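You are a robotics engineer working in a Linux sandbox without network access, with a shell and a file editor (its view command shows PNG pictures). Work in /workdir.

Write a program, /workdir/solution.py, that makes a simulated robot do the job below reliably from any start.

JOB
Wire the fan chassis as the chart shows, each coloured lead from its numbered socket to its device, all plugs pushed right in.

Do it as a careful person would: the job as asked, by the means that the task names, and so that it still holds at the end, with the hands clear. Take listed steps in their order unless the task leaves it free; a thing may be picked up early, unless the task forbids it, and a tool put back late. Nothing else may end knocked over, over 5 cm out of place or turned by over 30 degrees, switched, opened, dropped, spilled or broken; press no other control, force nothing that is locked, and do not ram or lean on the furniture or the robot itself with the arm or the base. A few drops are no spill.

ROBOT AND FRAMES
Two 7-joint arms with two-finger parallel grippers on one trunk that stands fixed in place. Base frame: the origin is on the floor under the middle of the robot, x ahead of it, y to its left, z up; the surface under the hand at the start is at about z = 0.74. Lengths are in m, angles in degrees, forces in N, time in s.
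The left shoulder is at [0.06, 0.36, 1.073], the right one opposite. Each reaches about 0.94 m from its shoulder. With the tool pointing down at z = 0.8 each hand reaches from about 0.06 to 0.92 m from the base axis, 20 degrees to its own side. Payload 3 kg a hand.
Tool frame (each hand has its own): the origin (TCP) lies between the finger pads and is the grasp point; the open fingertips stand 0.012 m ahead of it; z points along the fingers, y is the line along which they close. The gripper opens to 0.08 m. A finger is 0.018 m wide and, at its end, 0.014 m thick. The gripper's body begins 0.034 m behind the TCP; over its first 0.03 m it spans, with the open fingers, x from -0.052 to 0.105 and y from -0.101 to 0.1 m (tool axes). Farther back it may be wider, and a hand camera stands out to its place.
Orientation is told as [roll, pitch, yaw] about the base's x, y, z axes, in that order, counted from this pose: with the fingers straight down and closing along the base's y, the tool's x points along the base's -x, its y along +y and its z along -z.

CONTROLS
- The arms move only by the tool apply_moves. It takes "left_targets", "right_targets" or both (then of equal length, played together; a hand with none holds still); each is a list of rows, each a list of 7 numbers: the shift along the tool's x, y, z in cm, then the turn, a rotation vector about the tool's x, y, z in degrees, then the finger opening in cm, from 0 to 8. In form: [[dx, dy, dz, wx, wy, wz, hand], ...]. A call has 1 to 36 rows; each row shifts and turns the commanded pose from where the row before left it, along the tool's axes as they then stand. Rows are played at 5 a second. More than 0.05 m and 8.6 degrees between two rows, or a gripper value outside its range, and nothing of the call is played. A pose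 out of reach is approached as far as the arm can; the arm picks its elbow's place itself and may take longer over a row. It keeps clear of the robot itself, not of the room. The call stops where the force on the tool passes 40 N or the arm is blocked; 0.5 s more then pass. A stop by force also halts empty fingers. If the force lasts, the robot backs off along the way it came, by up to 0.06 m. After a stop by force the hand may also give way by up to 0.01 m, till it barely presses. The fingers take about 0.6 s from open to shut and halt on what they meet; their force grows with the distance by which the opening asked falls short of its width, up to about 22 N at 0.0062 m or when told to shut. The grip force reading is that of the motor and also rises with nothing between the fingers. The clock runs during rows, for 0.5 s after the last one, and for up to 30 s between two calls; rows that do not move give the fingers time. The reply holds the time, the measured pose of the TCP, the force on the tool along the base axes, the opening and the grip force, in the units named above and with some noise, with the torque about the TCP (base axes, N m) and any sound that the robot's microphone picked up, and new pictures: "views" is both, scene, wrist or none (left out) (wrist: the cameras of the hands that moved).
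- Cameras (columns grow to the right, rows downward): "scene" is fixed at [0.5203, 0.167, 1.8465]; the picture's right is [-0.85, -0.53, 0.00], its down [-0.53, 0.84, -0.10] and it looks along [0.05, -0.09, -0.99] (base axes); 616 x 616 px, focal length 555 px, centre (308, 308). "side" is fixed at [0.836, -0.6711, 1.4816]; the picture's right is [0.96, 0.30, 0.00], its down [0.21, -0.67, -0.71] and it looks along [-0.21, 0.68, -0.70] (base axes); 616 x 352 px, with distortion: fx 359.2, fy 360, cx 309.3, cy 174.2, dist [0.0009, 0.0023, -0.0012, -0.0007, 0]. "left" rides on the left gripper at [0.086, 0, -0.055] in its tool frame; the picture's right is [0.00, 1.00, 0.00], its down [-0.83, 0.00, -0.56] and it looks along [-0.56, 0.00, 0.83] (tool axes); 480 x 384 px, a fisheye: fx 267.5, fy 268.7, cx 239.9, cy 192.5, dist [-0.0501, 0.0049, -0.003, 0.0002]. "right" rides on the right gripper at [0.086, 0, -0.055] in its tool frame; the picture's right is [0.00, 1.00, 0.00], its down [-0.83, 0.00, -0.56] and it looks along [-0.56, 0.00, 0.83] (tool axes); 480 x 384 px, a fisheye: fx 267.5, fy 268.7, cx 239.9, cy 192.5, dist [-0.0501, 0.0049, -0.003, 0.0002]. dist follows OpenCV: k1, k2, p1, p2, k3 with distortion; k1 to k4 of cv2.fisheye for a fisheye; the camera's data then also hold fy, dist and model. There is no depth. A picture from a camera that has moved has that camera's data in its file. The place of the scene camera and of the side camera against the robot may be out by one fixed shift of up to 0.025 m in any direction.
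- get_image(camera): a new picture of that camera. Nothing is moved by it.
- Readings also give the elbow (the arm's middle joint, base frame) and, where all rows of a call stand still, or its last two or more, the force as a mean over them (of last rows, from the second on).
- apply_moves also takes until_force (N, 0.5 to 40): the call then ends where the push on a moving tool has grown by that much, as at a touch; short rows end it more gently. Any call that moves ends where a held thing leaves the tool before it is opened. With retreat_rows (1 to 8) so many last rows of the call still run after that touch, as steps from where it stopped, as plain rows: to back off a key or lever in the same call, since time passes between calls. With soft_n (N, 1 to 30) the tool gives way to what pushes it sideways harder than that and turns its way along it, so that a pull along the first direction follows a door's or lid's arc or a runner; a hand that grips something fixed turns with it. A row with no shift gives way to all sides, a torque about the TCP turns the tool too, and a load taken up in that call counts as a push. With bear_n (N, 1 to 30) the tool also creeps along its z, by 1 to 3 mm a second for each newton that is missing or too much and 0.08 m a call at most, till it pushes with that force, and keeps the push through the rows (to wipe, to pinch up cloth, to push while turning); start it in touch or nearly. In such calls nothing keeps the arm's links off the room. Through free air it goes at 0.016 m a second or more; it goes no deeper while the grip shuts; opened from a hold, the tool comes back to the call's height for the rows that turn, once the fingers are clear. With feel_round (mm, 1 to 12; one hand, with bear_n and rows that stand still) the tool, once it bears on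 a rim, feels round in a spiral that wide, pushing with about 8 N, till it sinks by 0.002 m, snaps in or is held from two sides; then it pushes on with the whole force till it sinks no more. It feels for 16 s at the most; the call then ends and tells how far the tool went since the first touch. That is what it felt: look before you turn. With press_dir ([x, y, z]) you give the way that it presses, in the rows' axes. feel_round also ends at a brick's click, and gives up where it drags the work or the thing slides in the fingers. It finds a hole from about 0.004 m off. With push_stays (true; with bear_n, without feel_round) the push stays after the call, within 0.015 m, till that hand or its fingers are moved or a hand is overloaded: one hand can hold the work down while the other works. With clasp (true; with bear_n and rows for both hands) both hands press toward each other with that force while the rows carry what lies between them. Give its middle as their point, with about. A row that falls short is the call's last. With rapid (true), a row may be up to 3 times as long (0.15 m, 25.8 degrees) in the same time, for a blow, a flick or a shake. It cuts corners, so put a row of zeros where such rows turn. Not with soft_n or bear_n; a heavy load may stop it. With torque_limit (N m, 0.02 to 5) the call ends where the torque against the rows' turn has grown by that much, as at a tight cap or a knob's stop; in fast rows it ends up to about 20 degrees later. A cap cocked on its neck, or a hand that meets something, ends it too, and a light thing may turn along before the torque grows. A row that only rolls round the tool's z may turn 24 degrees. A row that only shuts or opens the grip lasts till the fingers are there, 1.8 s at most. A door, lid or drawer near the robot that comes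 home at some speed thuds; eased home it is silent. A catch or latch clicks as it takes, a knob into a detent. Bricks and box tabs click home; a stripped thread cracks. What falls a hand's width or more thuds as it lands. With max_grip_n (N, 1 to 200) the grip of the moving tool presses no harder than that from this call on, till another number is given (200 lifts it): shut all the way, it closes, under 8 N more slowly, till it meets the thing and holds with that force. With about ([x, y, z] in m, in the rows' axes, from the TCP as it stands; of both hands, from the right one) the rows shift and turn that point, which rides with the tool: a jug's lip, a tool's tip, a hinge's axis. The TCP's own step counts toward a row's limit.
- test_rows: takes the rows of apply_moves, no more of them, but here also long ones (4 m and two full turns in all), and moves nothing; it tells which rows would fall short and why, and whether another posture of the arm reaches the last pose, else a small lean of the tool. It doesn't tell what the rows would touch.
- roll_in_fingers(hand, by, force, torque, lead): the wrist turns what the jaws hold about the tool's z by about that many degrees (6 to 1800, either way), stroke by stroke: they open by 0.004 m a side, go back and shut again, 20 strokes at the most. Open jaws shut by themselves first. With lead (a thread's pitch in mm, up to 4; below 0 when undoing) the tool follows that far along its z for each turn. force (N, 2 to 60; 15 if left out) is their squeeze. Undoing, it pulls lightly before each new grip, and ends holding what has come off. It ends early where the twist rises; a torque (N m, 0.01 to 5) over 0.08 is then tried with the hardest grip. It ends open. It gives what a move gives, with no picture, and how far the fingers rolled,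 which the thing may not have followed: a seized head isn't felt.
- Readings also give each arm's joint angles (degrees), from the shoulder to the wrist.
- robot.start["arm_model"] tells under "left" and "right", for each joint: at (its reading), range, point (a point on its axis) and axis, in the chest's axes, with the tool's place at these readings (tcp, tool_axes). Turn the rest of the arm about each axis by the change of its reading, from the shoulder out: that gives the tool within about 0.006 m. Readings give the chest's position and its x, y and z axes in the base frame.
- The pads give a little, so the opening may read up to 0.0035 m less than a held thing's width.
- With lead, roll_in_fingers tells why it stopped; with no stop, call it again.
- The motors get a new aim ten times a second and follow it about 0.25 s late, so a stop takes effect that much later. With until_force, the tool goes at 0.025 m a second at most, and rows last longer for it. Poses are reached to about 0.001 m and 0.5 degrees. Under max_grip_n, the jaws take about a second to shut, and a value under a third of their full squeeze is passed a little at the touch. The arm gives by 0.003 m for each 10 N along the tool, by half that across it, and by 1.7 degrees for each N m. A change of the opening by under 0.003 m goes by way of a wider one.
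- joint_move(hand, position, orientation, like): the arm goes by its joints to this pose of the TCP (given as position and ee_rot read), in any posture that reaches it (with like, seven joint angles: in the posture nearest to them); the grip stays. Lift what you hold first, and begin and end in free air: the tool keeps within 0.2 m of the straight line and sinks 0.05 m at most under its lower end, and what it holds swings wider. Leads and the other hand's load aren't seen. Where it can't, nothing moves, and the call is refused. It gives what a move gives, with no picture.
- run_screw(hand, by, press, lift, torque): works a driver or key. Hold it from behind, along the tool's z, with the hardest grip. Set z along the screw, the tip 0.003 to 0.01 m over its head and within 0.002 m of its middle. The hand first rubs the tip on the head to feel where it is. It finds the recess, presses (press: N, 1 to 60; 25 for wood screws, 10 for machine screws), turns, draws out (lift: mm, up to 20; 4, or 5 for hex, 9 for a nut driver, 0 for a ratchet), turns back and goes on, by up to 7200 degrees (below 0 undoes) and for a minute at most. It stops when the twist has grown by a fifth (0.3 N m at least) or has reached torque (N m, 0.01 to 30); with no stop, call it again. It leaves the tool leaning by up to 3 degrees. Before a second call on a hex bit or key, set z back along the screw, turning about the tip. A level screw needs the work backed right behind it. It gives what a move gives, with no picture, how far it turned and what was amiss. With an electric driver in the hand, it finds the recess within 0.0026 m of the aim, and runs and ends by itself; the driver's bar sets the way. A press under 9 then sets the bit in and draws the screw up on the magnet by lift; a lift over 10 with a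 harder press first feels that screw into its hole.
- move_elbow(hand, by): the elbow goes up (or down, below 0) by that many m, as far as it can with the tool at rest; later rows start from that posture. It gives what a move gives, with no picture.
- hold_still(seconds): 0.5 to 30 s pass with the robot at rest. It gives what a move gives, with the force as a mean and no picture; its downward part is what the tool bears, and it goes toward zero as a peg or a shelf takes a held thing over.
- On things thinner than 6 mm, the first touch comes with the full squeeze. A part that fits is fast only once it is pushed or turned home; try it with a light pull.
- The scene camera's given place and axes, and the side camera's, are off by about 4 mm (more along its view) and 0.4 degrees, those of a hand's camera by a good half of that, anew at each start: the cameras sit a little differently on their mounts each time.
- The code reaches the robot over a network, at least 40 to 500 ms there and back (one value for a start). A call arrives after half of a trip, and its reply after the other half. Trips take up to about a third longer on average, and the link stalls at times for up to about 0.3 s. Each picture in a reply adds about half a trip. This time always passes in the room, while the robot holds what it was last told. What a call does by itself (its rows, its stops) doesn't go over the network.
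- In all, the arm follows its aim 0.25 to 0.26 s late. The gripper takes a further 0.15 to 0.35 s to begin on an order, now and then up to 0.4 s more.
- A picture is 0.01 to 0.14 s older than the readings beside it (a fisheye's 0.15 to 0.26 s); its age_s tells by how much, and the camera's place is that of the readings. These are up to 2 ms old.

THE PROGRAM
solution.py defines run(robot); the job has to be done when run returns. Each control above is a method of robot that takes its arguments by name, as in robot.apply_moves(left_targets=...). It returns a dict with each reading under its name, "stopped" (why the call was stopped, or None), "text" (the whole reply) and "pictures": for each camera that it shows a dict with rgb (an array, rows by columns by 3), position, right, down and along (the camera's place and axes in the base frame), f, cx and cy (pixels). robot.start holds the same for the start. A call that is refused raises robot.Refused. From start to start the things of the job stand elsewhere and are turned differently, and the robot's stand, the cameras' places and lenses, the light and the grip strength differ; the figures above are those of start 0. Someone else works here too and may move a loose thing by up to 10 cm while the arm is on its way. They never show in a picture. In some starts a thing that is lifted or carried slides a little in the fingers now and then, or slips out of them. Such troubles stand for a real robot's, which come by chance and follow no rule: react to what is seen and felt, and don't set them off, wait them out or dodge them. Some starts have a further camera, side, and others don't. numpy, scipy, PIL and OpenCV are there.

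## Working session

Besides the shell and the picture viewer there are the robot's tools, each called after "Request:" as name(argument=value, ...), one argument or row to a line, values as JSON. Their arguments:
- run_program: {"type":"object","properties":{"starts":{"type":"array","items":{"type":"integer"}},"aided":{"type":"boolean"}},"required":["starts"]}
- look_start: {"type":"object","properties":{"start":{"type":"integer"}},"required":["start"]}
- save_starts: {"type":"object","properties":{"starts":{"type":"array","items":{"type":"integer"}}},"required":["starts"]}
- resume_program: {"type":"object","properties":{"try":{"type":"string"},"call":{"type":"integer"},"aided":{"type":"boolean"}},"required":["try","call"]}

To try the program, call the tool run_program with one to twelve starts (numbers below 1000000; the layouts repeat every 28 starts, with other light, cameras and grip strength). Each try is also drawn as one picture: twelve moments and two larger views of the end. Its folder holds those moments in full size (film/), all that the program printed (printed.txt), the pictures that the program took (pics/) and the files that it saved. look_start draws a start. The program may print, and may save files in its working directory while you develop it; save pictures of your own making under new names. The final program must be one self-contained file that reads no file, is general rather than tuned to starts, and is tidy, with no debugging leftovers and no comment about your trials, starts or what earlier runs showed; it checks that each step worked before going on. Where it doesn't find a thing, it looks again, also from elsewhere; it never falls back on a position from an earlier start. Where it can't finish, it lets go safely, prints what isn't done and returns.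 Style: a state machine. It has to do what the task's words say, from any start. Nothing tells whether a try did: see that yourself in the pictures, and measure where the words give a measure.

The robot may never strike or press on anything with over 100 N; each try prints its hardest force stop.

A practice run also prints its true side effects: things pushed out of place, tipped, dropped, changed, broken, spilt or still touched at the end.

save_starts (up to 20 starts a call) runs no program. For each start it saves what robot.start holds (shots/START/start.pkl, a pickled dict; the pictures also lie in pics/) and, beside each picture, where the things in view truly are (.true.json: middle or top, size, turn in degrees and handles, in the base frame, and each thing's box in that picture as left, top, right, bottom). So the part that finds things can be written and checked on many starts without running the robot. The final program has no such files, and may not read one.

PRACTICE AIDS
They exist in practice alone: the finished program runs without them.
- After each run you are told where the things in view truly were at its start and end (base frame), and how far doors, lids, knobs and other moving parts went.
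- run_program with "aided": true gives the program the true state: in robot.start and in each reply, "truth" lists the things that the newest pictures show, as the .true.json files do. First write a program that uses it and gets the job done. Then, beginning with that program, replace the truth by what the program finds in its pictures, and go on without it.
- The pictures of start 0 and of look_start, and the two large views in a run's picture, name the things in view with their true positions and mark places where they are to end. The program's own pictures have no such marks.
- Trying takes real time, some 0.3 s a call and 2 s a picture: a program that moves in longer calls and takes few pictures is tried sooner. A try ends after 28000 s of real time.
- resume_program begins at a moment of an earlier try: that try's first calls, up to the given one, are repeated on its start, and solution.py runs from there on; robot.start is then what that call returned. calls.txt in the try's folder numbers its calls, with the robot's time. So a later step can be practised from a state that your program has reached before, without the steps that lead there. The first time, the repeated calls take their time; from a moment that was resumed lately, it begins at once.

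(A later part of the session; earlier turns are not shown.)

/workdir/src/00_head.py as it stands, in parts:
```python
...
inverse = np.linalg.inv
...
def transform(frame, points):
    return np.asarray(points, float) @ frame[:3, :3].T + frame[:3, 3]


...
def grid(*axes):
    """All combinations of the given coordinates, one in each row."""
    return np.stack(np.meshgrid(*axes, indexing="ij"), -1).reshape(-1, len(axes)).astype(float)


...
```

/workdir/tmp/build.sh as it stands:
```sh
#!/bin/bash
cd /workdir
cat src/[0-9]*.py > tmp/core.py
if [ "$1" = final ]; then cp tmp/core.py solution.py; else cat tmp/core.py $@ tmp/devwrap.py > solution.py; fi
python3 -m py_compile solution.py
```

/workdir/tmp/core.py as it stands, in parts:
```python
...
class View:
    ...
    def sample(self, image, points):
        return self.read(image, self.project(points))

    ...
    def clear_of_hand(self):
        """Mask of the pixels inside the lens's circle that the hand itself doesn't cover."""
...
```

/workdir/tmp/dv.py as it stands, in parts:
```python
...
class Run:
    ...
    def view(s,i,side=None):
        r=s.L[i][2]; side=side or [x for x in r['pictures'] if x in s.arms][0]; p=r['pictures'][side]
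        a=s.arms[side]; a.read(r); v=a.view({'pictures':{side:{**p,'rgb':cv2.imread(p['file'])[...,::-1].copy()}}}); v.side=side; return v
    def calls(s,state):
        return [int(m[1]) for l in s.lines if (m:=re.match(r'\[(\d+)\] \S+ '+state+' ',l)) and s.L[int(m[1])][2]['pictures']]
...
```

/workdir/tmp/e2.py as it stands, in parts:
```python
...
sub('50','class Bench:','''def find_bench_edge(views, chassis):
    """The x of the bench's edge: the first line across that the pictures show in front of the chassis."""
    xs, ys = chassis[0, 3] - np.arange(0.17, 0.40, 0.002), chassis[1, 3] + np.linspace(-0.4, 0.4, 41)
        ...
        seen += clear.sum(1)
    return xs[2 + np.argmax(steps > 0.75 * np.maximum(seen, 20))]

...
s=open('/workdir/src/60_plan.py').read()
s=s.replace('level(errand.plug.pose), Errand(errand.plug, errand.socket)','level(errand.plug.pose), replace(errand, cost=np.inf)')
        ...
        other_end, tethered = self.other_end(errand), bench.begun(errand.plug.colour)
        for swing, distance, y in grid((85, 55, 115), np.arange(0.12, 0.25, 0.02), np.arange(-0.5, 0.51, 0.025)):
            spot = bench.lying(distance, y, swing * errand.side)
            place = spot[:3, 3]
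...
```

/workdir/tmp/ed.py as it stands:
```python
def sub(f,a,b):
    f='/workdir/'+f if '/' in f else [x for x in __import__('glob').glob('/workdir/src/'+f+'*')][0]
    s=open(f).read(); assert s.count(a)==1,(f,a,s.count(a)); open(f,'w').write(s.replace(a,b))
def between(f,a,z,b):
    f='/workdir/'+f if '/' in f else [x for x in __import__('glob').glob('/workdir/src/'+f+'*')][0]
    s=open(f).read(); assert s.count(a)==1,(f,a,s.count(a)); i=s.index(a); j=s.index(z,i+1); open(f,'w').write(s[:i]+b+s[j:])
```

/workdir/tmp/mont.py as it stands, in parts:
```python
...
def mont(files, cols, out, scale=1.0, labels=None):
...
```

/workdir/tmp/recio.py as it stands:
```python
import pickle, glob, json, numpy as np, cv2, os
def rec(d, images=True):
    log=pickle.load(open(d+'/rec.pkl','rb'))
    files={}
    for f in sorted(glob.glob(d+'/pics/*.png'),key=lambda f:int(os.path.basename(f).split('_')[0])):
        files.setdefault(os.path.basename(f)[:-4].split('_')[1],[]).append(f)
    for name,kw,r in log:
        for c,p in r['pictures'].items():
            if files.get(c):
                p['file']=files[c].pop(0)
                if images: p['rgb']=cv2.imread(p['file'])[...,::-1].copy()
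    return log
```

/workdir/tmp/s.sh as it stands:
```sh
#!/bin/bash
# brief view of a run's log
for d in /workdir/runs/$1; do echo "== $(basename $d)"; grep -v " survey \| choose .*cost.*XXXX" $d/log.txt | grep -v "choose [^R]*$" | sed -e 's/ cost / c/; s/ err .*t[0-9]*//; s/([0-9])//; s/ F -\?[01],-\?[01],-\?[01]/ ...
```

```bash
cd /workdir && cat > tmp/e7.py <<'EOF'
from ed import *
sub('50','''    """The x of the bench's edge: the first line across that the pictures show in front of the chassis."""''','''    """The x of the bench's edge: the clearest line across that the pictures show in front of the chassis."""''')
sub('50','''    return xs[2 + np.argmax(steps > 0.75 * np.maximum(seen, 20))]''','''    return xs[2 + np.argmax(steps / np.maximum(seen, 20) + xs[2:-2])]''')
sub('60','''        for swing, distance, y in grid((85, 55, 115), np.arange(0.12, 0.25, 0.02), np.arange(-0.5, 0.51, 0.025)):
''','''        distances = np.arange(0.16 if errand.out_of_the_way else 0.12, 0.25, 0.02)
        for swing, distance, y in grid((85, 55, 115), distances, np.arange(-0.5, 0.51, 0.025)):
''')
EOF
python3 tmp/e7.py && tmp/build.sh tmp/trace.py && (python3 tmp/t21.py $(seq 0 13) & python3 tmp/t21.py $(seq 14 27); wait) | sort -n
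```

```text
0 edge 0.25: b b r r wPARK(12,-19>16,-17) k k yPARK(9,-1>16,0) w w y y  2s
1 edge 0.26: w w k k yRAKE b b!0.1 yPARK(14,14>18,8) r r y y  5s
2 edge 0.28: r r(2.9) b b k k(3.3) yPARK(12,-0>16,0) w w y y  2s
3 edge 0.27: kPARK(9,-10>18,-5) w w yPARK(2,9>18,8) r r kPARK(8,20>18,25) b(3.1) b k k y y  5s
4 edge 0.24: bPARK(6,-14>16,-17) k k(4.0) w rPARK(6,3>16,3) w(4.8) y(3.1) y r r bLAY(16,-17>12,18) b b  8s
5 edge 0.25: r r!0.3 kPARK(9,4>16,5) b b k k y y w w  2s
6 edge 0.27: r r k k bPARK(13,-2>20,3) w w yPARK(9,23>16,23) b b y y  7s
7 edge 0.24: bPARK(8,-5>18,-5) k k rPARK(12,0>22,-10) w wRAKE w y(3.1) y r r b b  5s
8 edge 0.24: wPARK(11,-15>18,-15) y y(3.6) bPARK(12,0>16,0) w w k(3.7) k r r b b  6s
9 edge 0.31: w(2.3) w rPARK(16,-12>18,-7) yLAY(7,5>20,0) y y r r b b kLAY(22,6>18,-12) k k  10s
10 edge 0.25: r b bRAKE b rRAKE r k(2.1) k yPARK(10,-3>16,3) w w y y  11s
11 edge 0.27: b b(2.8) w w k k r r y y  2s
12 edge 0.28: w wRAKE w!0.1 y(3.3) y kLAY(5,11>14,3) r r k k b b  7s
13 edge 0.25: r r yPARK(7,2>18,3) w w bPARK(8,-18>16,-17) k k y y bLAY(16,-17>16,-15) b b  5s
14 edge 0.25: wPARK(9,-12>18,-12) yLAY(8,1>18,-22) y y w w bPARK(9,-27>16,-27) k kRAKE k r r b b  7s
15 edge 0.28: y y w wRAKE w k k r r bLAY(17,-24>12,3) b b  8s
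16 edge 0.23: w w(3.7) k k y yRAKE y r r b b  2s
17 edge 0.23: bPARK(12,-9>20,-5) k k y(2.7) y r r wRAKE w w b b  4s
18 edge 0.29: bPARK(13,-13>16,-15) kPARK(9,-2>16,0) y y r r w k k wRAKE w b(2.2) b  5s
19 edge 0.24: kPARK(13,11>18,8) r r w w!0.2 k kRAKE k bPARK(15,-12>16,-15) b b!0.3 y y  6s
20 edge 0.28: bPARK(8,-14>16,-15) w w k k y(3.2) y r r bLAY(16,-15>12,18) b b  8s
21 edge 0.28: r(3.2) r yPARK(9,25>16,48) b b w w k k y y  2s
22 edge 0.22: kPARK(13,6>16,5) r r bPARK(11,-8>18,-7) yPARK(5,1>16,0) b b w(2.3) w(2.4) k(4.8) k(3.3) y y  4s
23 edge 0.28: r r b b k k w w y y  1s
24 edge 0.27: rPARK(11,-6>16,0) y yRAKE y bPARK(17,-7>18,-10) w w kRAKE b b!0.2 kLAY(13,12>18,-7) k k r r  9s
25 edge 0.28: k k r r wPARK(12,-3>16,0) yPARK(6,1>16,5) w w b b y yLAY(16,5>22,-17) y  6s
26 edge 0.25: r r y y w w bPARK(7,-24>16,-22) k k b(2.7) b  4s
27 edge 0.30: w w k k y y r r b b  2s
```

Request:
run_program(
  starts=[1,2,3,4,5,7],
  aided=true,
)

```text
start 1: the program ran to its end; ended at 419 s after 178 calls; force stops 0; side effects: none; picture: runs/015_start1/film.png
truly, at the start (base frame, m): red lead middle [0.52, 0.241, 0.743]; red plug middle [0.522, 0.401, 0.746], turned -1.0 degrees; red plug middle [0.518, 0.079, 0.746], turned 179.0 degrees; blue lead middle [0.572, -0.212, 0.743]; blue plug middle [0.547, -0.056, 0.746], turned 3.0 degrees; blue plug middle [0.608, -0.367, 0.746], turned -170.0 degrees; white lead middle [0.565, -0.286, 0.744]; white plug middle [0.595, -0.128, 0.746], turned -7.0 degrees; white plug middle [0.536, -0.443, 0.746], turned 174.0 degrees; yellow lead middle [0.629, 0.256, 0.743]; yellow plug middle [0.645, 0.416, 0.746], turned -6.0 degrees; yellow plug middle [0.612, 0.096, 0.746], turned 174.0 degrees;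 black lead middle [0.48, 0.116, 0.743]; black plug middle [0.483, 0.277, 0.746], turned -1.0 degrees; black plug middle [0.478, -0.045, 0.746], turned 179.0 degrees; fan chassis middle [0.765, -0.028, 0.787], turned -78.0 degrees
truly, at the end (base frame, m): red lead middle [0.593, 0.048, 0.763]; red plug middle [0.666, 0.112, 0.78], turned -78.0 degrees; red plug middle [0.683, 0.038, 0.78], turned -78.0 degrees; blue lead middle [0.6, 0.093, 0.772]; blue plug middle [0.647, 0.202, 0.78], turned -78.0 degrees; blue plug middle [0.69, 0.003, 0.78], turned -78.0 degrees; white lead middle [0.636, -0.123, 0.763]; white plug middle [0.698, -0.033, 0.78], turned -78.0 degrees; white plug middle [0.727, -0.167, 0.78], turned -77.0 degrees; yellow lead middle [0.644, -0.155, 0.769]; yellow plug middle [0.706, -0.067, 0.78], turned -77.0 degrees; yellow plug middle [0.739, -0.221, 0.78], turned -78.0 degrees; black lead middle [0.665, -0.215, 0.769]; black plug middle [0.713, -0.103, 0.78], turned -77.0 degrees; black plug middle [0.755, -0.292, 0.78], turned -78.0 degrees; fan chassis middle [0.765, -0.028, 0.787], turned -78.0 degrees
[178] 419s(1) inspect 3:-4.2 TEMP:-2.2 FAN B:-2.6 5:-2.2 1:-2.9 24 V:-3.6 FAN A:-3.6 2:-3.0 LAMP:-2.9 4:-2.1
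[178] 419s(0) finish .

start 2: the program ran to its end; ended at 678 s after 246 calls; force stops 0; side effects: none; picture: runs/015_start2/film.png
truly, at the start (base frame, m): red lead middle [0.507, 0.371, 0.743]; red plug middle [0.468, 0.527, 0.746], turned 14.0 degrees; red plug middle [0.548, 0.216, 0.746], turned -164.0 degrees; blue lead middle [0.47, -0.1, 0.743]; blue plug middle [0.476, 0.061, 0.746], turned -2.0 degrees; blue plug middle [0.465, -0.26, 0.746], turned 178.0 degrees; white lead middle [0.55, -0.135, 0.743]; white plug middle [0.528, 0.025, 0.746], turned 8.0 degrees; white plug middle [0.572, -0.294, 0.746], turned -172.0 degrees; yellow lead middle [0.516, 0.263, 0.743]; yellow plug middle [0.476, 0.42, 0.746], turned 16.0 degrees; yellow plug middle [0.562, 0.109, 0.746], turned -160.0 degrees; black lead middle [0.592, 0.243, 0.743]; black plug middle [0.584, 0.404, 0.746], turned 3.0 degrees; black plug middle [0.6, 0.082, 0.746], turned -177.0 degrees; fan chassis middle [0.731, 0.073, 0.787], turned -99.0 degrees
truly, at the end (base frame, m): red lead middle [0.597, 0.206, 0.767]; red plug middle [0.69, 0.239, 0.78], turned -99.0 degrees; red plug middle [0.678, 0.164, 0.78], turned -99.0 degrees; blue lead middle [0.621, 0.245, 0.768]; blue plug middle [0.704, 0.33, 0.78], turned -98.0 degrees; blue plug middle [0.673, 0.129, 0.78], turned -99.0 degrees; white lead middle [0.575, 0.03, 0.767]; white plug middle [0.667, 0.094, 0.78], turned -99.0 degrees; white plug middle [0.646, -0.043, 0.78], turned -99.0 degrees; yellow lead middle [0.573, -0.001, 0.771]; yellow plug middle [0.661, 0.058, 0.78], turned -99.0 degrees; yellow plug middle [0.637, -0.098, 0.78], turned -99.0 degrees; black lead middle [0.567, -0.066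, 0.766]; black plug middle [0.65, 0.022, 0.78], turned -96.0 degrees; black plug middle [0.625, -0.169, 0.779], turned -100.0 degrees; fan chassis middle [0.731, 0.073, 0.787], turned -99.0 degrees
[246] Not done: the black lead isn't right in socket 5.
[246] 678s(0) finish .

start 3: the program ran to its end; ended at 607 s after 228 calls; force stops 0; side effects: none; picture: runs/015_start3/film.png
truly, at the start (base frame, m): red lead middle [0.521, 0.391, 0.743]; red plug middle [0.556, 0.548, 0.746], turned -13.0 degrees; red plug middle [0.485, 0.234, 0.746], turned 167.0 degrees; blue lead middle [0.655, -0.232, 0.743]; blue plug middle [0.673, -0.072, 0.746], turned -7.0 degrees; blue plug middle [0.636, -0.392, 0.746], turned 173.0 degrees; white lead middle [0.573, -0.138, 0.743]; white plug middle [0.569, 0.023, 0.746], turned 1.0 degrees; white plug middle [0.576, -0.299, 0.746], turned -179.0 degrees; yellow lead middle [0.636, 0.367, 0.746]; yellow plug middle [0.607, 0.523, 0.746], turned 7.0 degrees; yellow plug middle [0.703, 0.222, 0.746], turned -145.0 degrees; black lead middle [0.64, 0.188, 0.743]; black plug middle [0.657, 0.348, 0.746], turned -5.0 degrees; black plug middle [0.624, 0.028, 0.746], turned 174.0 degrees
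truly, at the end (base frame, m): red lead middle [0.629, 0.237, 0.76]; red plug middle [0.715, 0.278, 0.78], turned -92.0 degrees; red plug middle [0.713, 0.202, 0.78], turned -92.0 degrees; blue lead middle [0.645, 0.275, 0.77]; blue plug middle [0.718, 0.369, 0.78], turned -91.0 degrees; blue plug middle [0.712, 0.166, 0.78], turned -92.0 degrees; white lead middle [0.575, 0.342, 0.747]; white plug middle [0.695, 0.407, 0.747], turned -84.0 degrees; white plug middle [0.535, 0.2, 0.746], turned 172.0 degrees; yellow lead middle [0.629, 0.025, 0.768]; yellow plug middle [0.709, 0.094, 0.78], turned -92.0 degrees; yellow plug middle [0.704, -0.063, 0.78], turned -92.0 degrees; black lead middle [0.562, 0.223, 0.756]; black plug middle [0.577, 0.325, 0.747], turned -153.0 degrees; black plug middle [0.501, 0.28, 0.75], turned -97.0 degrees; fan chassis middle [0.777, 0.118, 0.787], turned -92.0 degrees
[226] Not done: the black lead isn't right in socket FAN B.
[228] 607s(0) finish .

start 4: the program ran to its end; ended at 614 s after 248 calls; force stops 0; side effects: black lead a on the floor; black lead b on the floor; picture: runs/015_start4/film.png
truly, at the start (base frame, m): red lead middle [0.576, 0.236, 0.744]; red plug middle [0.51, 0.381, 0.746], turned 30.0 degrees; red plug middle [0.629, 0.085, 0.746], turned -160.0 degrees; blue lead middle [0.637, -0.241, 0.743]; blue plug middle [0.641, -0.08, 0.746], turned -1.0 degrees; blue plug middle [0.633, -0.402, 0.746], turned 179.0 degrees; white lead middle [0.573, -0.082, 0.743]; white plug middle [0.552, 0.078, 0.746], turned 7.0 degrees; white plug middle [0.593, -0.241, 0.746], turned -173.0 degrees; yellow lead middle [0.632, 0.333, 0.743]; yellow plug middle [0.62, 0.494, 0.746], turned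 5.0 degrees; yellow plug middle [0.645, 0.173, 0.746], turned -176.0 degrees; black lead middle [0.555, 0.347, 0.743]; black plug middle [0.549, 0.506, 0.746], turned 11.0 degrees; black plug middle [0.549, 0.188, 0.746], turned -177.0 degrees; fan chassis middle [0.747, 0.052, 0.787], turned -87.0 degrees
truly, at the end (base frame, m): red lead middle [0.593, 0.149, 0.768]; red plug middle [0.676, 0.205, 0.78], turned -86.0 degrees; red plug middle [0.679, 0.129, 0.781], turned -86.0 degrees; blue lead middle [0.581, -0.132, 0.743]; blue plug middle [0.553, 0.028, 0.746], turned 17.0 degrees; blue plug middle [0.603, -0.292, 0.746], turned -169.0 degrees; white lead middle [0.61, -0.024, 0.766]; white plug middle [0.685, 0.058, 0.78], turned -86.0 degrees; white plug middle [0.694, -0.08, 0.78], turned -86.0 degrees; yellow lead middle [0.613, -0.056, 0.769]; yellow plug middle [0.687, 0.022, 0.78], turned -86.0 degrees; yellow plug middle [0.697, -0.135, 0.78], turned -87.0 degrees; black lead middle [0.415, -0.002, 0.01]; black plug middle [0.263, -0.031, 0.009], turned -85.0 degrees; black plug middle [0.508, 0.017, 0.008], turned -112.0 degrees; fan chassis middle [0.752, 0.052, 0.787], turned -86.0 degrees
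[246] Not done: the black lead isn't right in socket FAN B.
[248] 614s(0) finish .

start 5: the program ran to its end; ended at 606 s after 237 calls; force stops 0; side effects: none; picture: runs/015_start5/film.png
truly, at the start (base frame, m): red lead middle [0.618, 0.416, 0.743]; red plug middle [0.663, 0.57, 0.746], turned -16.0 degrees; red plug middle [0.573, 0.261, 0.746], turned 164.0 degrees; blue lead middle [0.639, -0.166, 0.743]; blue plug middle [0.661, -0.007, 0.746], turned -8.0 degrees; blue plug middle [0.617, -0.326, 0.746], turned 172.0 degrees; white lead middle [0.545, -0.075, 0.743]; white plug middle [0.531, 0.086, 0.746], turned 5.0 degrees; white plug middle [0.559, -0.235, 0.746], turned -175.0 degrees; yellow lead middle [0.635, 0.235, 0.744]; yellow plug middle [0.653, 0.395, 0.746], turned -7.0 degrees; yellow plug middle [0.626, 0.075, 0.746], turned 177.0 degrees; black lead middle [0.623, 0.292, 0.743]; black plug middle [0.606, 0.451, 0.746], turned -5.0 degrees; black plug middle [0.664, 0.137, 0.746], turned -167.0 degrees; fan chassis middle [0.8, 0.065, 0.787], turned -97.0 degrees
truly, at the end (base frame, m): red lead middle [0.677, 0.168, 0.771]; red plug middle [0.754, 0.229, 0.78], turned -94.0 degrees; red plug middle [0.744, 0.154, 0.78], turned -97.0 degrees; blue lead middle [0.685, 0.221, 0.765]; blue plug middle [0.766, 0.321, 0.78], turned -96.0 degrees; blue plug middle [0.74, 0.119, 0.78], turned -98.0 degrees; white lead middle [0.646, 0.018, 0.764]; white plug middle [0.735, 0.083, 0.78], turned -97.0 degrees; white plug middle [0.718, -0.054, 0.78], turned -97.0 degrees; yellow lead middle [0.681, 0.214, 0.747]; yellow plug middle [0.736, 0.361, 0.746], turned -8.0 degrees; yellow plug middle [0.571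, 0.111, 0.746], turned 118.0 degrees; black lead middle [0.626, 0.09, 0.75]; black plug middle [0.576, -0.049, 0.751], turned 60.0 degrees; black plug middle [0.71, 0.182, 0.749], turned 82.0 degrees; fan chassis middle [0.8, 0.065, 0.787], turned -97.0 degrees
[235] Not done: the black lead isn't right in socket FAN B.
[237] 606s(0) finish .

start 7: the program ran to its end; ended at 541 s after 229 calls; force stops 0; side effects: none; picture: runs/015_start7/film.png
truly, at the start (base frame, m): red lead middle [0.627, 0.091, 0.743]; red plug middle [0.584, 0.246, 0.746], turned 16.0 degrees; red plug middle [0.67, -0.064, 0.746], turned -164.0 degrees; blue lead middle [0.683, -0.271, 0.743]; blue plug middle [0.717, -0.114, 0.746], turned -12.0 degrees; blue plug middle [0.649, -0.428, 0.746], turned 168.0 degrees; white lead middle [0.619, -0.374, 0.743]; white plug middle [0.609, -0.214, 0.746], turned 4.0 degrees; white plug middle [0.63, -0.535, 0.746], turned -176.0 degrees; yellow lead middle [0.73, 0.185, 0.743]; yellow plug middle [0.732, 0.345, 0.746], turned -1.0 degrees; yellow plug middle [0.727, 0.023, 0.746], turned 179.0 degrees; black lead middle [0.679, 0.168, 0.743]; black plug middle [0.664, 0.328, 0.746], turned 5.0 degrees; black plug middle [0.694, 0.008, 0.746], turned -175.0 degrees
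truly, at the end (base frame, m): red lead middle [0.688, 0.032, 0.761]; red plug middle [0.763, 0.094, 0.78], turned -83.0 degrees; red plug middle [0.773, 0.019, 0.78], turned -83.0 degrees; blue lead middle [0.697, 0.079, 0.768]; blue plug middle [0.752, 0.185, 0.78], turned -83.0 degrees; blue plug middle [0.778, -0.017, 0.78], turned -83.0 degrees; white lead middle [0.712, -0.138, 0.769]; white plug middle [0.783, -0.052, 0.78], turned -83.0 degrees; white plug middle [0.801, -0.189, 0.78], turned -83.0 degrees; yellow lead middle [0.719, -0.17, 0.768]; yellow plug middle [0.787, -0.088, 0.78], turned -83.0 degrees; yellow plug middle [0.808, -0.244, 0.78], turned -83.0 degrees; black lead middle [0.733, -0.23, 0.768]; black plug middle [0.792, -0.124, 0.78], turned -81.0 degrees; black plug middle [0.817, -0.316, 0.78], turned -83.0 degrees; fan chassis middle [0.85, -0.054, 0.787], turned -83.0 degrees
[229] 541s(1) inspect FAN B:-0.4 5:-0.2 LAMP:-0.2 4:-0.4 24 V:-1.3 1:-1.4 FAN A:-1.5 2:-1.5 3:-1.0 TEMP:0.2
[229] 541s(0) finish .
```

```bash
cd /workdir; tmp/s.sh 015_start2 120 | grep -v "enter.*snap$" 
```

```text
== 015_start2
[3] 9s approach red 15,10,-65->1 left p8 r0 s0 b1 h1 c0.7
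[8] 18s take w 14.0 tip -1.7,-0.0,-1.0 p 7 sh 1.00
[10] 23s aim w 13.9 tip -1.9,0.0,-1.0 p 7 sh 1.00 dc -0.0,0.0
[15] 36s choose red 23,27,116->24 V left RAKE 22,22,-154 5.7,1.8 c5.0
[20] 50s rake .
[24] 64s approach red 21,28,120->24 V left p0 r0 s0 b5 h0 c2.5
[29] 74s take w 14.0 tip -4.9,-0.0,-3.9 p -1 sh 1.00
[31] 79s aim w 14.1 tip -4.9,-0.0,-3.9 p -1 sh 1.00 dc 0.0,0.8
[38] 97s approach blue 19,-6,96->FAN A left p8 r0 s-30 b1 h0 c0.7
[42] 106s take w 14.1 tip -7.0,-0.2,-4.4 p 7 sh 1.00
[44] 113s aim w 14.0 tip -7.0,-0.2,-4.4 p 7 sh 1.00 dc -0.0,0.4
[51] 132s approach blue 16,1,-90->2 left p0 r0 s0 b1 h0 c0.6
[55] 140s take w 14.2 tip -1.5,0.0,-5.0 p -2 sh 1.00
[57] 145s aim w 14.3 tip -1.5,0.0,-5.1 p -2 sh 1.00 dc -0.0,0.2
[64] 164s approach black 8,-2,-78->FAN B left p8 r12 s0 b1 h0 c1.1
[68] 173s take w 14.3 tip 1.1,0.6,-0.0 p 8 sh 0.86
[70] 179s aim w 14.1 tip 1.1,0.6,-0.0 p 8 sh 0.86 dc -0.0,0.9
[73] 185s enter -12.4,-1.5,-0.9! 
[74] 186s aim w 14.1 tip 0.9,0.7,0.4 p 8 sh 0.71 dc -0.0,-0.1
[77] 192s enter -6.9,-0.5,1.3! 
[78] 194s aim w 13.9 tip 0.0,0.7,0.6 p 10 sh 0.93 dc -0.0,0.2
[80] 200s enter -5.6,-0.6,0.0! 
[81] 202s push_home -1.3,-0.7,0.2!  snap
[86] 214s approach black 13,-0,80->5 right p8 r0 s0 b1 h1 c1.4
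[90] 222s take w 14.5 tip 0.4,0.1,-0.9 p 10 sh 1.00
[92] 227s aim w 14.5 tip -0.1,0.1,-1.6 p 2 sh 0.93 dc 0.0,0.5
[94] 232s enter -5.7,-0.2,1.6! 
[97] 240s push_home -1.1,0.4,1.7! -1.8,0.2,1.4! -1.6,0.3,1.5! 
[100] 245s choose yellow 12,-5,-58->PARK left p8 r0 s-15 b1 h0 c2.5
[102] 250s approach yellow 12,-5,-58->PARK left p8 r0 s-15 b1 h0 c0.6
[106] 258s take w 14.5 tip -1.7,0.0,-3.3 p 8 sh 1.00
[109] 264s lay_down 18,-5,-85
[113] 275s approach white 14,-9,107->3 right p8 r0 s0 b1 h0 c1.0
[118] 285s take w 14.2 tip -0.5,0.0,-3.3 p 8 sh 1.00
[120] 290s aim w 14.2 tip -0.5,0.2,-3.3 p 8 sh 1.00 dc 0.0,0.7
[127] 308s approach white 10,-25,-75->TEMP right p8 r0 s15 b1 h1 c1.5
[132] 318s take w 14.1 tip -1.2,0.1,-0.9 p 9 sh 1.00
[134] 322s aim w 14.1 tip -1.2,0.1,-0.9 p 9 sh 1.00 dc -0.0,0.7
[137] 327s enter -9.6,0.8,-1.4! 
[138] 328s aim w 14.1 tip -1.2,0.1,-0.9 p 9 sh 1.00 dc -0.0,-0.2
[145] 346s approach yellow 18,-5,-86->LAMP left p8 r0 s0 b1 h0 c2.0
[150] 356s take w 14.4 tip -2.1,0.0,-4.2 p 7 sh 1.00
[152] 362s aim w 14.4 tip -2.1,-0.0,-4.2 p 7 sh 1.00 dc -0.0,-0.2
[159] 381s approach yellow 18,4,106->4 right p8 r0 s0 b1 h0 c2.9
[164] 391s take w 13.8 tip -1.9,0.0,-3.8 p 8 sh 1.00
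[166] 396s aim w 13.9 tip -1.9,0.0,-3.8 p 8 sh 1.00 dc -0.0,0.1
[168] 402s enter -1.8,0.4,-0.3! 
[169] 405s push_home 0.2,0.1,-0.2!  snap
[174] 427s inspect 1:-0.6 24 V:-1.6 FAN A:-0.5 2:-0.8 FAN B:-1.8 5:4.0 3:-1.1 TEMP:-1.5 LAMP:-1.2 4:-1.2
[178] 435s regrip .
[183] 456s inspect 1:-0.3 24 V:0.1 FAN A:0.3 2:-0.5 FAN B:-1.3 5:4.2 3:-0.8 TEMP:-1.3 LAMP:-1.1 4:-1.0
[187] 466s regrip .
[192] 489s inspect 1:-1.0 24 V:-1.2 FAN A:-0.3 2:-0.8 FAN B:-1.7 5:4.0 3:-1.3 TEMP:-1.3 LAMP:-1.3 4:-1.3
[196] 498s regrip .
[201] 519s inspect 1:-0.1 24 V:-0.0 FAN A:0.5 2:-0.4 FAN B:-1.3 5:4.2 3:-0.6 TEMP:-0.9 LAMP:-1.0 4:-0.9
[205] 527s regrip .
[210] 550s inspect 1:-0.9 24 V:-1.0 FAN A:-0.5 2:-0.8 FAN B:-0.3 5:5.1 3:-1.1 TEMP:-0.2 LAMP:-0.3 4:-0.2
[214] 560s regrip .
[219] 583s inspect 1:-0.7 24 V:-1.0 FAN A:-0.5 2:-1.0 FAN B:-1.6 5:4.1 3:-2.2 TEMP:-0.9 LAMP:-1.3 4:-0.8
[223] 592s regrip .
[228] 614s inspect 1:-0.8 24 V:-0.7 FAN A:-0.6 2:-1.1 FAN B:-1.6 5:4.2 3:-1.3 TEMP:-1.3 LAMP:-0.9 4:-0.8
[232] 623s regrip .
[237] 645s inspect 1:-0.7 24 V:-0.6 FAN A:-0.3 2:-1.0 FAN B:-1.2 5:4.1 3:-2.6 TEMP:-1.0 LAMP:-1.3 4:-0.7
[241] 655s regrip .
[246] 678s inspect 1:-0.6 24 V:-0.5 FAN A:-0.1 2:-0.8 FAN B:-1.5 5:3.9 3:-0.9 TEMP:1.8 LAMP:-1.6 4:-0.9
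[246] Not done: the black lead isn't right in socket 5.
[246] 678s finish .
```

```bash
cd /workdir && tmp/s.sh 015_start3 120 | grep -v "enter.*snap$" 
```

```text
== 015_start3
[1] 2s choose black 9,-10,-97->PARK left p8 r8 s0 b1 h0 c2.7
[3] 10s approach black 9,-10,-94->PARK left p8 r8 s0 b1 h0 c0.9
[7] 18s take w 14.6 tip -1.7,0.4,-1.1 p 8 sh 0.93
[10] 24s lay_down 18,-5,-115
[14] 38s approach white 15,-11,92->3 left p8 r0 s-30 b1 h0 c0.8
[18] 46s take w 14.4 tip -2.7,-0.0,-3.0 p 8 sh 1.00
[20] 51s aim w 14.4 tip -2.8,-0.0,-3.0 p 8 sh 1.00 dc -0.0,1.2
[27] 71s approach white 15,-25,-94->TEMP left p8 r0 s0 b1 h0 c0.3
[31] 79s take w 13.8 tip -1.3,-0.0,-4.2 p 8 sh 1.00
[33] 84s aim w 13.8 tip -1.3,-0.0,-4.2 p 8 sh 1.00 dc 0.0,0.5
[40] 104s approach black 18,-5,-122->FAN B left p22 r0 s0 b1 h0 c2.0
[45] 114s take w 14.4 tip -1.2,-0.0,0.6 p 36 sh 1.00
[47] 122s aim w 14.4 tip -1.5,-0.0,0.6 p 35 sh 1.00 dc -0.0,1.0
[50] 128s enter -11.6,-1.7,-1.3! 
[51] 129s aim w 14.3 tip -1.7,0.0,0.7 p 36 sh 1.00 dc -0.0,0.3
[54] 135s enter -11.8,-1.6,2.1! 
[55] 136s aim w 14.3 tip -1.9,-0.0,0.7 p 35 sh 1.00 dc -0.0,-0.1
[58] 142s enter -11.3,-1.5,-1.2! 
[59] 144s aim w 14.3 tip -1.9,-0.0,0.7 p 35 sh 1.00 dc -0.0,0.2
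[62] 154s lay_down 18,-5,-122
[66] 167s approach red 24,10,-100->1 left p8 r0 s0 b1 h0 c2.4
[71] 177s take w 14.4 tip -0.6,0.1,-3.6 p 8 sh 1.00
[73] 182s aim w 14.5 tip -0.7,0.2,-3.6 p 8 sh 1.00 dc 0.0,1.5
[80] 201s approach red 18,30,103->24 V left p8 r0 s0 b1 h1 c1.7
[85] 211s take w 14.0 tip -5.3,-0.0,-1.5 p 6 sh 1.00
[87] 216s aim w 14.0 tip -5.3,-0.0,-1.5 p 6 sh 1.00 dc -0.0,1.6
[92] 230s choose blue 4,-20,86->FAN A right RAKE 3,-28,-4 -8.0,0.9 c5.9
[97] 245s rake .
[101] 257s approach blue 10,-20,78->FAN A left p8 r0 s-30 b1 h0 c2.4
[106] 267s take w 14.4 tip -9.0,-0.0,-4.0 p 9 sh 0.93
[108] 276s aim w 14.4 tip -9.0,-0.0,-4.0 p 9 sh 1.00 dc -0.0,1.2
[115] 295s approach blue 13,-3,-84->2 left p8 r0 s0 b1 h1 c4.5
[119] 305s take w 14.0 tip -0.6,-0.0,-0.6 p 10 sh 1.00
[121] 310s aim w 13.9 tip -0.6,0.0,-0.6 p 10 sh 1.00 dc 0.0,1.3
[124] 315s enter -10.0,1.0,-0.5! 
[125] 316s aim w 13.9 tip -0.6,0.0,-0.6 p 10 sh 1.00 dc -0.0,-0.0
[130] 330s choose yellow 5,-8,-48->PARK left p8 r0 s30 b1 h1 c4.4
[132] 336s approach yellow 6,-8,-46->PARK left p8 r0 s30 b1 h0 c4.0
[137] 346s take w 14.1 tip -5.9,-0.0,-2.9 p 8 sh 1.00
[140] 353s lay_down 18,-10,-85 pop
[144] 374s inspect 3:0.8 1:0.4 24 V:0.3 FAN A:0.6 2:0.4
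[145] 376s choose black 8,-1,29->PARK left p8 r0 s0 b1 h1 c2.8
[147] 383s approach black 8,-1,30->PARK left p8 r0 s-30 b1 h0 c0.9
[151] 392s take w 14.3 tip -1.7,0.1,-2.9 p 7 sh 0.64
[154] 400s lay_down 16,30,85 pop
[158] 421s inspect 1:0.0 24 V:0.4 FAN A:0.7 2:0.3
[161] 430s approach black 27,7,153->5 right p8 r0 s0 b1 h0 c0.9
[161] Setback in APPROACH: the black plug isn't where it was seen
[165] 443s approach yellow 13,-4,-74->LAMP left p8 r0 s0 b1 h0 c0.2
[169] 452s take w 14.0 tip -2.4,-0.0,-1.8 p 7 sh 1.00
[171] 457s aim w 14.0 tip -2.4,-0.0,-1.8 p 7 sh 1.00 dc -0.0,0.9
[176] 470s choose yellow 16,6,112->4 left RAKE 16,1,-158 3.8,1.4 c5.5
[181] 486s rake .
[183] 493s choose yellow 16,6,114->4 left RAKE 17,3,179 4.0,-0.2 c6.6
[188] 508s rake .
[192] 524s approach black 24,10,97->5 right p8 r0 s0 b1 h0 c0.3
[196] 532s take w 17.1 tip -1.0,0.0,-3.3 p 8 sh -1.00
[199] 538s lay_down 24,-0,115
[203] 551s approach yellow 17,4,95->4 right p15 r0 s0 b1 h1 c3.7
[208] 561s take w 14.2 tip -2.4,-0.0,-0.1 p 15 sh 1.00
[210] 566s aim w 14.3 tip -2.4,-0.0,-0.1 p 15 sh 1.00 dc 0.0,0.8
[212] 572s enter -3.9,0.3,-0.2! 
[213] 575s push_home -1.3,0.3,0.1!  snap
[218] 587s approach black 27,-2,137->5 right p8 r0 s0 b1 h0 c0.2
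[222] 595s take w 11.0 tip -1.0,0.0,-1.9 p 8 sh -1.00
[225] 602s lay_down 24,15,115
[226] Not done: the white lead isn't right in socket 3.
[226] Not done: the white lead isn't right in socket TEMP.
[226] Not done: the black lead isn't right in socket 5.
[226] Not done: the black lead isn't right in socket FAN B.
[228] 607s finish .
```

```bash
cd /workdir && tmp/s.sh 015_start4 120 | grep -v "enter.*snap$" ; tmp/s.sh 015_start5 120 | grep -v "enter.*snap$"
```

```text
== 015_start4
[1] 2s choose red 6,3,-72->PARK left p28 r0 s30 b1 h1 c2.3
[3] 8s approach red 6,3,-72->PARK left p8 r15 s0 b1 h0 c1.4
[7] 18s take w 14.2 tip -1.0,0.2,2.5 p 8 sh 0.79
[10] 24s lay_down 16,7,-85
[12] 30s choose black 14,14,-89->PARK left p8 r0 s0 b1 h0 c1.3
[14] 37s approach black 14,14,-90->PARK left p8 r0 s0 b1 h1 c0.5
[18] 45s take w 14.2 tip -2.4,0.0,-1.1 p 8 sh 1.00
[21] 51s lay_down 20,20,-115
[23] 57s choose blue 6,-14,86->PARK right p0 r-15 s0 b1 h0 c3.4
[25] 64s approach blue 6,-14,86->PARK right p0 r-15 s0 b1 h0 c1.8
[29] 72s take w 14.2 tip -1.2,-0.1,1.8 p -0 sh 1.00
[32] 78s lay_down 18,-15,115
[36] 92s approach white 14,2,95->3 right p8 r0 s0 b1 h0 c1.8
[41] 102s take w 13.9 tip -1.5,-0.0,-3.4 p 8 sh 1.00
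[43] 106s aim w 14.0 tip -1.5,-0.0,-3.4 p 8 sh 1.00 dc -0.0,1.0
[50] 122s approach white 13,-24,-78->TEMP right p8 r0 s15 b1 h0 c0.6
[54] 131s take w 14.1 tip -1.7,0.0,-1.1 p 8 sh 1.00
[56] 135s aim w 14.2 tip -1.9,0.0,-1.1 p 9 sh 1.00 dc -0.0,0.6
[63] 155s approach black 20,20,-120->FAN B left p28 r0 s0 b5 h0 c4.8
[68] 165s take w 14.0 tip -5.2,-0.0,-0.8 p 26 sh 1.00
[70] 174s aim w 14.0 tip -5.7,-0.0,0.3 p 35 sh 1.00 dc -0.0,0.7
[73] 180s enter -7.5,-0.9,-0.7! 
[74] 182s aim w 14.0 tip -5.7,0.0,0.3 p 35 sh 1.00 dc -0.0,-0.3
[77] 188s enter -6.7,-1.3,1.0! 
[78] 190s aim w 14.0 tip -5.7,-0.0,0.3 p 35 sh 1.00 dc -0.0,0.1
[80] 195s enter -5.5,-0.1,-2.1! 
[83] 202s push_home 1.3,-1.7,-1.1 1.3,-0.5,-1.7 
[84] 204s aim w 14.0 tip -5.7,-0.0,0.3 p 35 sh 1.00 dc -0.0,-1.0
[87] 214s lay_down 20,20,-120
[91] 226s approach black 16,1,-71->FAN B right p8 r0 s15 b1 h0 c3.4
[95] 234s take w 14.3 tip -3.2,-0.0,-3.5 p 6 sh 0.93
[97] 241s aim w 14.4 tip -3.2,-0.0,-3.5 p 6 sh 0.86 dc -0.0,0.5
[102] 252s choose red 13,-15,-80->PARK right p8 r0 s15 b1 h1 c5.8
[104] 258s approach red 13,-15,-80->PARK right p8 r0 s15 b1 h1 c6.8
[108] 266s take w 14.7 tip -2.4,-0.7,-1.0 p 7 sh 0.57
[111] 273s lay_down 16,-32,-85
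[115] 286s approach black 18,-33,-107->5 right p15 r0 s-30 b1 h0 c1.0
[119] 294s take w 11.2 tip -1.0,0.0,-2.7 p 15 sh -1.00
[122] 304s lay_down 22,-40,85
[126] 316s approach black 21,-42,136->5 right p8 r0 s0 b1 h0 c0.7
[131] 325s take w 17.8 tip -1.0,0.0,-3.5 p 8 sh -1.00
[134] 331s lay_down 18,-45,85
[138] 343s approach black 15,-46,136->5 right p8 r0 s0 b1 h0 c0.7
[143] 352s take w 17.6 tip -1.0,0.0,-3.4 p 8 sh -1.00
[146] 358s lay_down 12,-50,85
[150] 368s approach black 26,-30,-56->5 right p8 r0 s0 b1 h1 c2.8
[155] 377s take w 11.1 tip -1.0,0.0,-0.6 p 8 sh -1.00
[158] 386s lay_down 22,-40,86 pop
[162] 407s inspect 3:0.8 TEMP:0.6
[165] 413s approach black 13,-28,41->5 right p8 r0 s-15 b1 h0 c2.9
[170] 423s take w 17.1 tip -1.0,0.0,-3.7 p 8 sh -1.00
[173] 430s lay_down 20,-7,55
[174] 431s let_go  thud, thud
[175] 434s choose yellow 4,12,-90->LAMP left RAKE 3,19,-0 -8.0,-0.5 c7.0
[180] 448s rake .
[184] 459s approach yellow 10,12,-75->LAMP left p22 r0 s0 b1 h1 c2.6
[189] 468s take w 14.0 tip -1.2,-0.0,0.0 p 22 sh 1.00
[191] 476s aim w 14.0 tip -1.0,-0.0,0.0 p 21 sh 1.00 dc -0.0,0.6
[198] 495s approach yellow 14,6,90->4 right p8 r0 s0 b1 h0 c1.8
[203] 505s take w 14.0 tip -1.2,-0.0,-2.7 p 7 sh 1.00
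[205] 510s aim w 14.0 tip -1.2,-0.0,-2.7 p 7 sh 1.00 dc 0.0,-0.0
[212] 529s approach red 16,-2,84->24 V left p8 r0 s-30 b1 h0 c1.9
[217] 538s take w 14.0 tip -4.6,-0.0,-3.8 p 7 sh 1.00
[219] 545s aim w 14.0 tip -4.6,-0.0,-3.8 p 7 sh 1.00 dc 0.0,0.6
[226] 563s approach red 19,-11,-118->1 left p8 r0 s0 b1 h1 c2.1
[230] 571s take w 14.1 tip 3.0,0.2,-0.1 p 11 sh 1.00
[232] 577s aim w 14.0 tip 3.0,0.2,-0.1 p 11 sh 1.00 dc -0.0,0.5
[234] 582s enter -1.0,-0.2,-0.9! 
[237] 588s push_home -1.0,-0.2,-0.8! -1.0,-0.2,-1.0! -1.0,-0.2,-0.8! 
[240] 594s choose blue 18,-6,111->FAN A left RAKE 19,-9,-134 3.9,4.6 c4.4
[245] 608s rake .
[246] Not done: the blue lead isn't right in socket 2.
[246] Not done: the blue lead isn't right in socket FAN A.
[246] Not done: the black lead isn't right in socket 5.
[246] Not done: the black lead isn't right in socket FAN B.
[248] 614s finish .
== 015_start5
[1] 2s choose black 9,5,-68->PARK left p8 r0 s30 b1 h0 c1.4
[3] 9s approach black 9,5,-69->PARK left p8 r0 s30 b1 h0 c0.8
[7] 17s take w 13.9 tip -5.2,0.0,-3.7 p 8 sh 1.00
[10] 23s lay_down 16,5,-85
[14] 35s approach red 20,16,-97->1 left p8 r0 s0 b1 h1 c1.1
[19] 44s take w 14.0 tip -1.9,0.0,-1.7 p 9 sh 0.86
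[21] 49s aim w 14.1 tip -1.9,0.0,-1.7 p 9 sh 0.93 dc -0.0,0.8
[28] 68s approach red 15,31,97->24 V left p8 r0 s15 b1 h0 c0.5
[32] 76s take w 14.3 tip -3.3,-0.0,-3.7 p 7 sh 1.00
[34] 81s aim w 14.2 tip -3.3,-0.0,-3.7 p 7 sh 1.00 dc -0.0,1.3
[41] 100s approach blue 7,-10,88->FAN A left p15 r-8 s-30 b1 h0 c1.7
[45] 108s take w 14.3 tip -6.2,0.0,1.3 p 9 sh 0.86
[47] 114s aim w 14.3 tip -6.9,0.0,0.8 p 12 sh 1.00 dc 0.0,0.9
[54] 134s approach blue 15,0,-84->2 left p8 r0 s0 b1 h0 c0.4
[58] 141s take w 14.2 tip -1.7,-0.0,-3.7 p 8 sh 1.00
[60] 146s aim w 14.3 tip -2.0,-0.0,-3.7 p 8 sh 1.00 dc -0.0,1.2
[65] 159s choose yellow 9,-4,-101->PARK left p8 r8 s0 b1 h0 c1.6
[67] 169s approach yellow 9,-4,-100->PARK left p8 r8 s0 b1 h0 c1.0
[71] 176s take w 14.4 tip -1.7,-0.0,-0.9 p 8 sh 1.00
[74] 181s lay_down 16,-0,-115
[78] 198s approach black 15,18,161->5 left p8 r0 s0 b1 h0 c3.2
[82] 206s take w 11.2 tip -1.0,0.0,-2.3 p 8 sh -1.00
[85] 214s lay_down 22,-15,115
[89] 229s approach white 21,-2,102->3 right p22 r0 s0 b1 h0 c0.6
[93] 237s take w 14.1 tip -0.3,-0.0,-2.1 p 22 sh 0.79
[95] 242s aim w 14.0 tip 0.3,-0.0,-2.1 p 19 sh 1.00 dc -0.0,1.4
[102] 260s approach white 17,-23,-93->TEMP left p8 r0 s0 b1 h0 c0.4
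[106] 267s take w 14.3 tip -3.7,0.0,-3.4 p 7 sh 1.00
[108] 272s aim w 14.3 tip -3.7,0.0,-3.4 p 7 sh 1.00 dc -0.0,0.6
[110] 277s enter -1.2,0.0,-0.3! 
[111] 280s push_home 0.8,-0.2,-0.6!  snap
[116] 293s approach black 21,-15,-137->FAN B left p28 r0 s0 b1 h0 c4.2
[119] 300s take w 0.0 tip -1.0,0.0,2.1 p 28 sh -1.00
[119] Setback in TAKE: the fingers closed on nothing
[124] 315s approach yellow 15,-2,-135->LAMP left p15 r0 s0 b1 h0 c2.0
[129] 324s take w 13.6 tip -0.4,0.0,2.2 p -12 sh 1.00
[132] 330s lay_down 18,3,-115
[134] 336s choose black 15,-13,-176->PARK right p8 r0 s0 b1 h0 c0.2
[136] 344s approach black 16,-13,-178->PARK right p8 r0 s0 b1 h0 c0.9
[141] 353s take w 11.4 tip -1.0,0.0,-3.7 p 8 sh -1.00
[144] 360s lay_down 16,-17,-115
[148] 376s approach black 15,-17,-151->FAN B left p28 r0 s0 b1 h0 c2.2
[153] 386s take w 11.3 tip -1.0,0.0,-0.8 p 28 sh -1.00
[156] 392s lay_down 15,-17,-151
[160] 407s approach black 15,-17,-144->FAN B left p28 r0 s15 b5 h0 c4.2
[165] 417s take w 11.3 tip -5.0,0.0,-0.8 p 28 sh -1.00
[168] 423s lay_down 15,-17,-129
[170] 429s choose black 14,-17,-150->PARK right p8 r0 s-15 b1 h0 c3.5
[172] 438s approach black 15,-16,-143->PARK right p8 r0 s-15 b1 h0 c3.9
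[177] 447s take w 11.1 tip -1.0,0.0,-2.1 p 8 sh -1.00
[180] 453s lay_down 18,-15,-114
[184] 470s approach black 17,-15,-154->FAN B left p28 r0 s0 b1 h0 c2.2
[189] 480s take w 11.3 tip -1.0,0.0,-0.8 p 28 sh -1.00
[192] 485s lay_down 17,-15,-154
[196] 502s approach black 17,-15,-148->FAN B left p28 r0 s15 b5 h0 c3.7
[201] 512s take w 11.0 tip -5.0,0.0,-0.8 p 28 sh -1.00
[204] 517s lay_down 17,-15,-134
[206] 525s choose black 16,-15,-153->FAN B right RAKE 16,-13,117 2.0,-5.6 c3.8
[211] 539s rake .
[215] 554s approach black 12,-19,-128->FAN B left p28 r0 s0 b1 h0 c2.4
[219] 563s take w 11.4 tip -1.0,0.0,-0.8 p 28 sh -1.00
[222] 569s lay_down 12,-19,-128
[224] 576s choose black 12,-19,-138->PARK right p8 r0 s15 b5 h0 c2.2
[226] 586s approach black 12,-19,-120->PARK right p8 r0 s-15 b5 h0 c2.4
[231] 596s take w 11.1 tip -5.0,0.0,-3.7 p 8 sh -1.00
[234] 602s lay_down 16,-15,-115
[235] Not done: the yellow lead isn't right in socket 4.
[235] Not done: the yellow lead isn't right in socket LAMP.
[235] Not done: the black lead isn't right in socket 5.
[235] Not done: the black lead isn't right in socket FAN B.
[237] 606s finish .
```

```bash
cd /workdir && cat tmp/dv.py; cat tmp/mont.py | head -30
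```

```text
from core import *
import core, re, glob, sys, os
from recio import rec
from mont import mont
np.set_printoptions(precision=1,suppress=True,linewidth=200)
class Run:
    def __init__(s,name):
        s.d='runs/'+name; s.L=rec(s.d,False); s.lines=open(s.d+'/log.txt').read().split('\n'); s.arms={x:Arm(x,s.L[0][2]) for x in('left','right')}
        for x,a in s.arms.items():
            for i in [0]+s.calls('survey')[:3]: s.view(i,x)
            a.opening=0
    def view(s,i,side=None):
        r=s.L[i][2]; side=side or [x for x in r['pictures'] if x in s.arms][0]; p=r['pictures'][side]
        a=s.arms[side]; a.read(r); v=a.view({'pictures':{side:{**p,'rgb':cv2.imread(p['file'])[...,::-1].copy()}}}); v.side=side; return v
    def calls(s,state):
        return [int(m[1]) for l in s.lines if (m:=re.match(r'\[(\d+)\] \S+ '+state+' ',l)) and s.L[int(m[1])][2]['pictures']]
    def truth(s,i,near,colour=None):
        T=[t for t in s.L[i][2].get('truth',[]) if t['name'].endswith((colour or '')+' plug')]
        t=min(T,key=lambda t:np.linalg.norm(t['centre']-near[:3,3]))
        return t['name'].split()[0],pose(t['centre'],t['yaw']+90,90-t['tilt'])@pose((-0.001,0,0))
def draw_box(im,view,frame,box,k,o,col=(0,255,255)):
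    c=corners(box); p=(view.project(transform(frame,c))-o+0.5)*k-0.5
    for i in range(8):
        for j in range(i):
            if (c[i]!=c[j]).sum()==1: cv2.line(im,tuple(np.rint(p[i]).astype(int)),tuple(np.rint(p[j]).astype(int)),col,1)
def crop(view,centre,half,k):
    o=np.rint(centre).astype(int)-half; im=cv2.copyMakeBorder(view.rgb[...,::-1].astype(np.uint8),200,200,200,200,0)
    return cv2.resize(im[o[1]+200:o[1]+200+2*half,o[0]+200:o[0]+200+2*half],None,fx=k,fy=k,interpolation=cv2.INTER_CUBIC),o
import sys, cv2, numpy as np
def mont(files, cols, out, scale=1.0, labels=None):
    ims=[cv2.imread(f) if isinstance(f,str) else f for f in files]
    ims=[cv2.resize(i,None,fx=scale,fy=scale,interpolation=cv2.INTER_CUBIC if scale>1 else cv2.INTER_AREA) for i in ims]
    h=max(i.shape[0] for i in ims); w=max(i.shape[1] for i in ims)
    rows=(len(ims)+cols-1)//cols
    M=np.zeros((rows*h,cols*w,3),np.uint8)
    for k,i in enumerate(ims):
        i=i.copy()
        if labels is not None:
            cv2.putText(i,str(labels[k]),(3,16),0,0.55,(0,0,0),3);cv2.putText(i,str(labels[k]),(3,16),0,0.55,(0,255,255),1)
        M[k//cols*h:k//cols*h+i.shape[0],k%cols*w:k%cols*w+i.shape[1]]=i
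    cv2.imwrite(out,M)
if __name__=='__main__':
    mont(sys.argv[4:],int(sys.argv[2]),sys.argv[1],float(sys.argv[3]),[f.split('/')[-1][:-4] for f in sys.argv[4:]])
```

```bash
cd /workdir && cat > tmp/story.py <<'EOF'
from dv import *
R=Run(sys.argv[1]); lo,hi=(int(sys.argv[2]),int(sys.argv[3])) if len(sys.argv)>3 else (0,9999)
px=float(sys.argv[4]) if len(sys.argv)>4 else 0.002
ims=[];lb=[]
for i in R.calls('survey'):
    if not lo<=i<=hi: continue
    st=[s for s in R.L[i][2]['states'] if s['name']=='survey'][0]; C=st['chassis']
    vs=[R.view(i,s) for s in('left','right')]
    xs,ys=np.arange(0.03,-0.31,-px),np.arange(0.5,-0.5,-px)
    P=transform(C,grid(xs,ys,[-0.035]).reshape(len(xs),-1,3))
    w=[v.sample(v.clear_of_hand.view(np.uint8),P)[...,None]/np.linalg.norm(P-v.place,axis=-1,keepdims=True)**40 for v in vs]
    im=(sum(a*v.sample(v.rgb,P) for a,v in zip(w,vs))/(sum(w)+1e-9))[...,::-1].astype(np.uint8).copy()
    ch=[s for s in R.L[i][2]['states'] if s['name']=='choose']
    t=str(i)
    if ch and ch[0]['errand']:
        e=ch[0]['errand']; l=inverse(C)@e[1]; cv2.circle(im,(int((0.5-l[1,3])/px),int((0.03-l[0,3])/px)),int(0.026/px),(255,0,255),1); t+=' %s>%s'%(e[0],e[2])
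    ims.append(im); lb.append(t)
mont(ims,int(1501*px),'tmp/m.png',1,lb)
EOF
python3 tmp/story.py 015_start3 0 165
```

```text
(no output)
```

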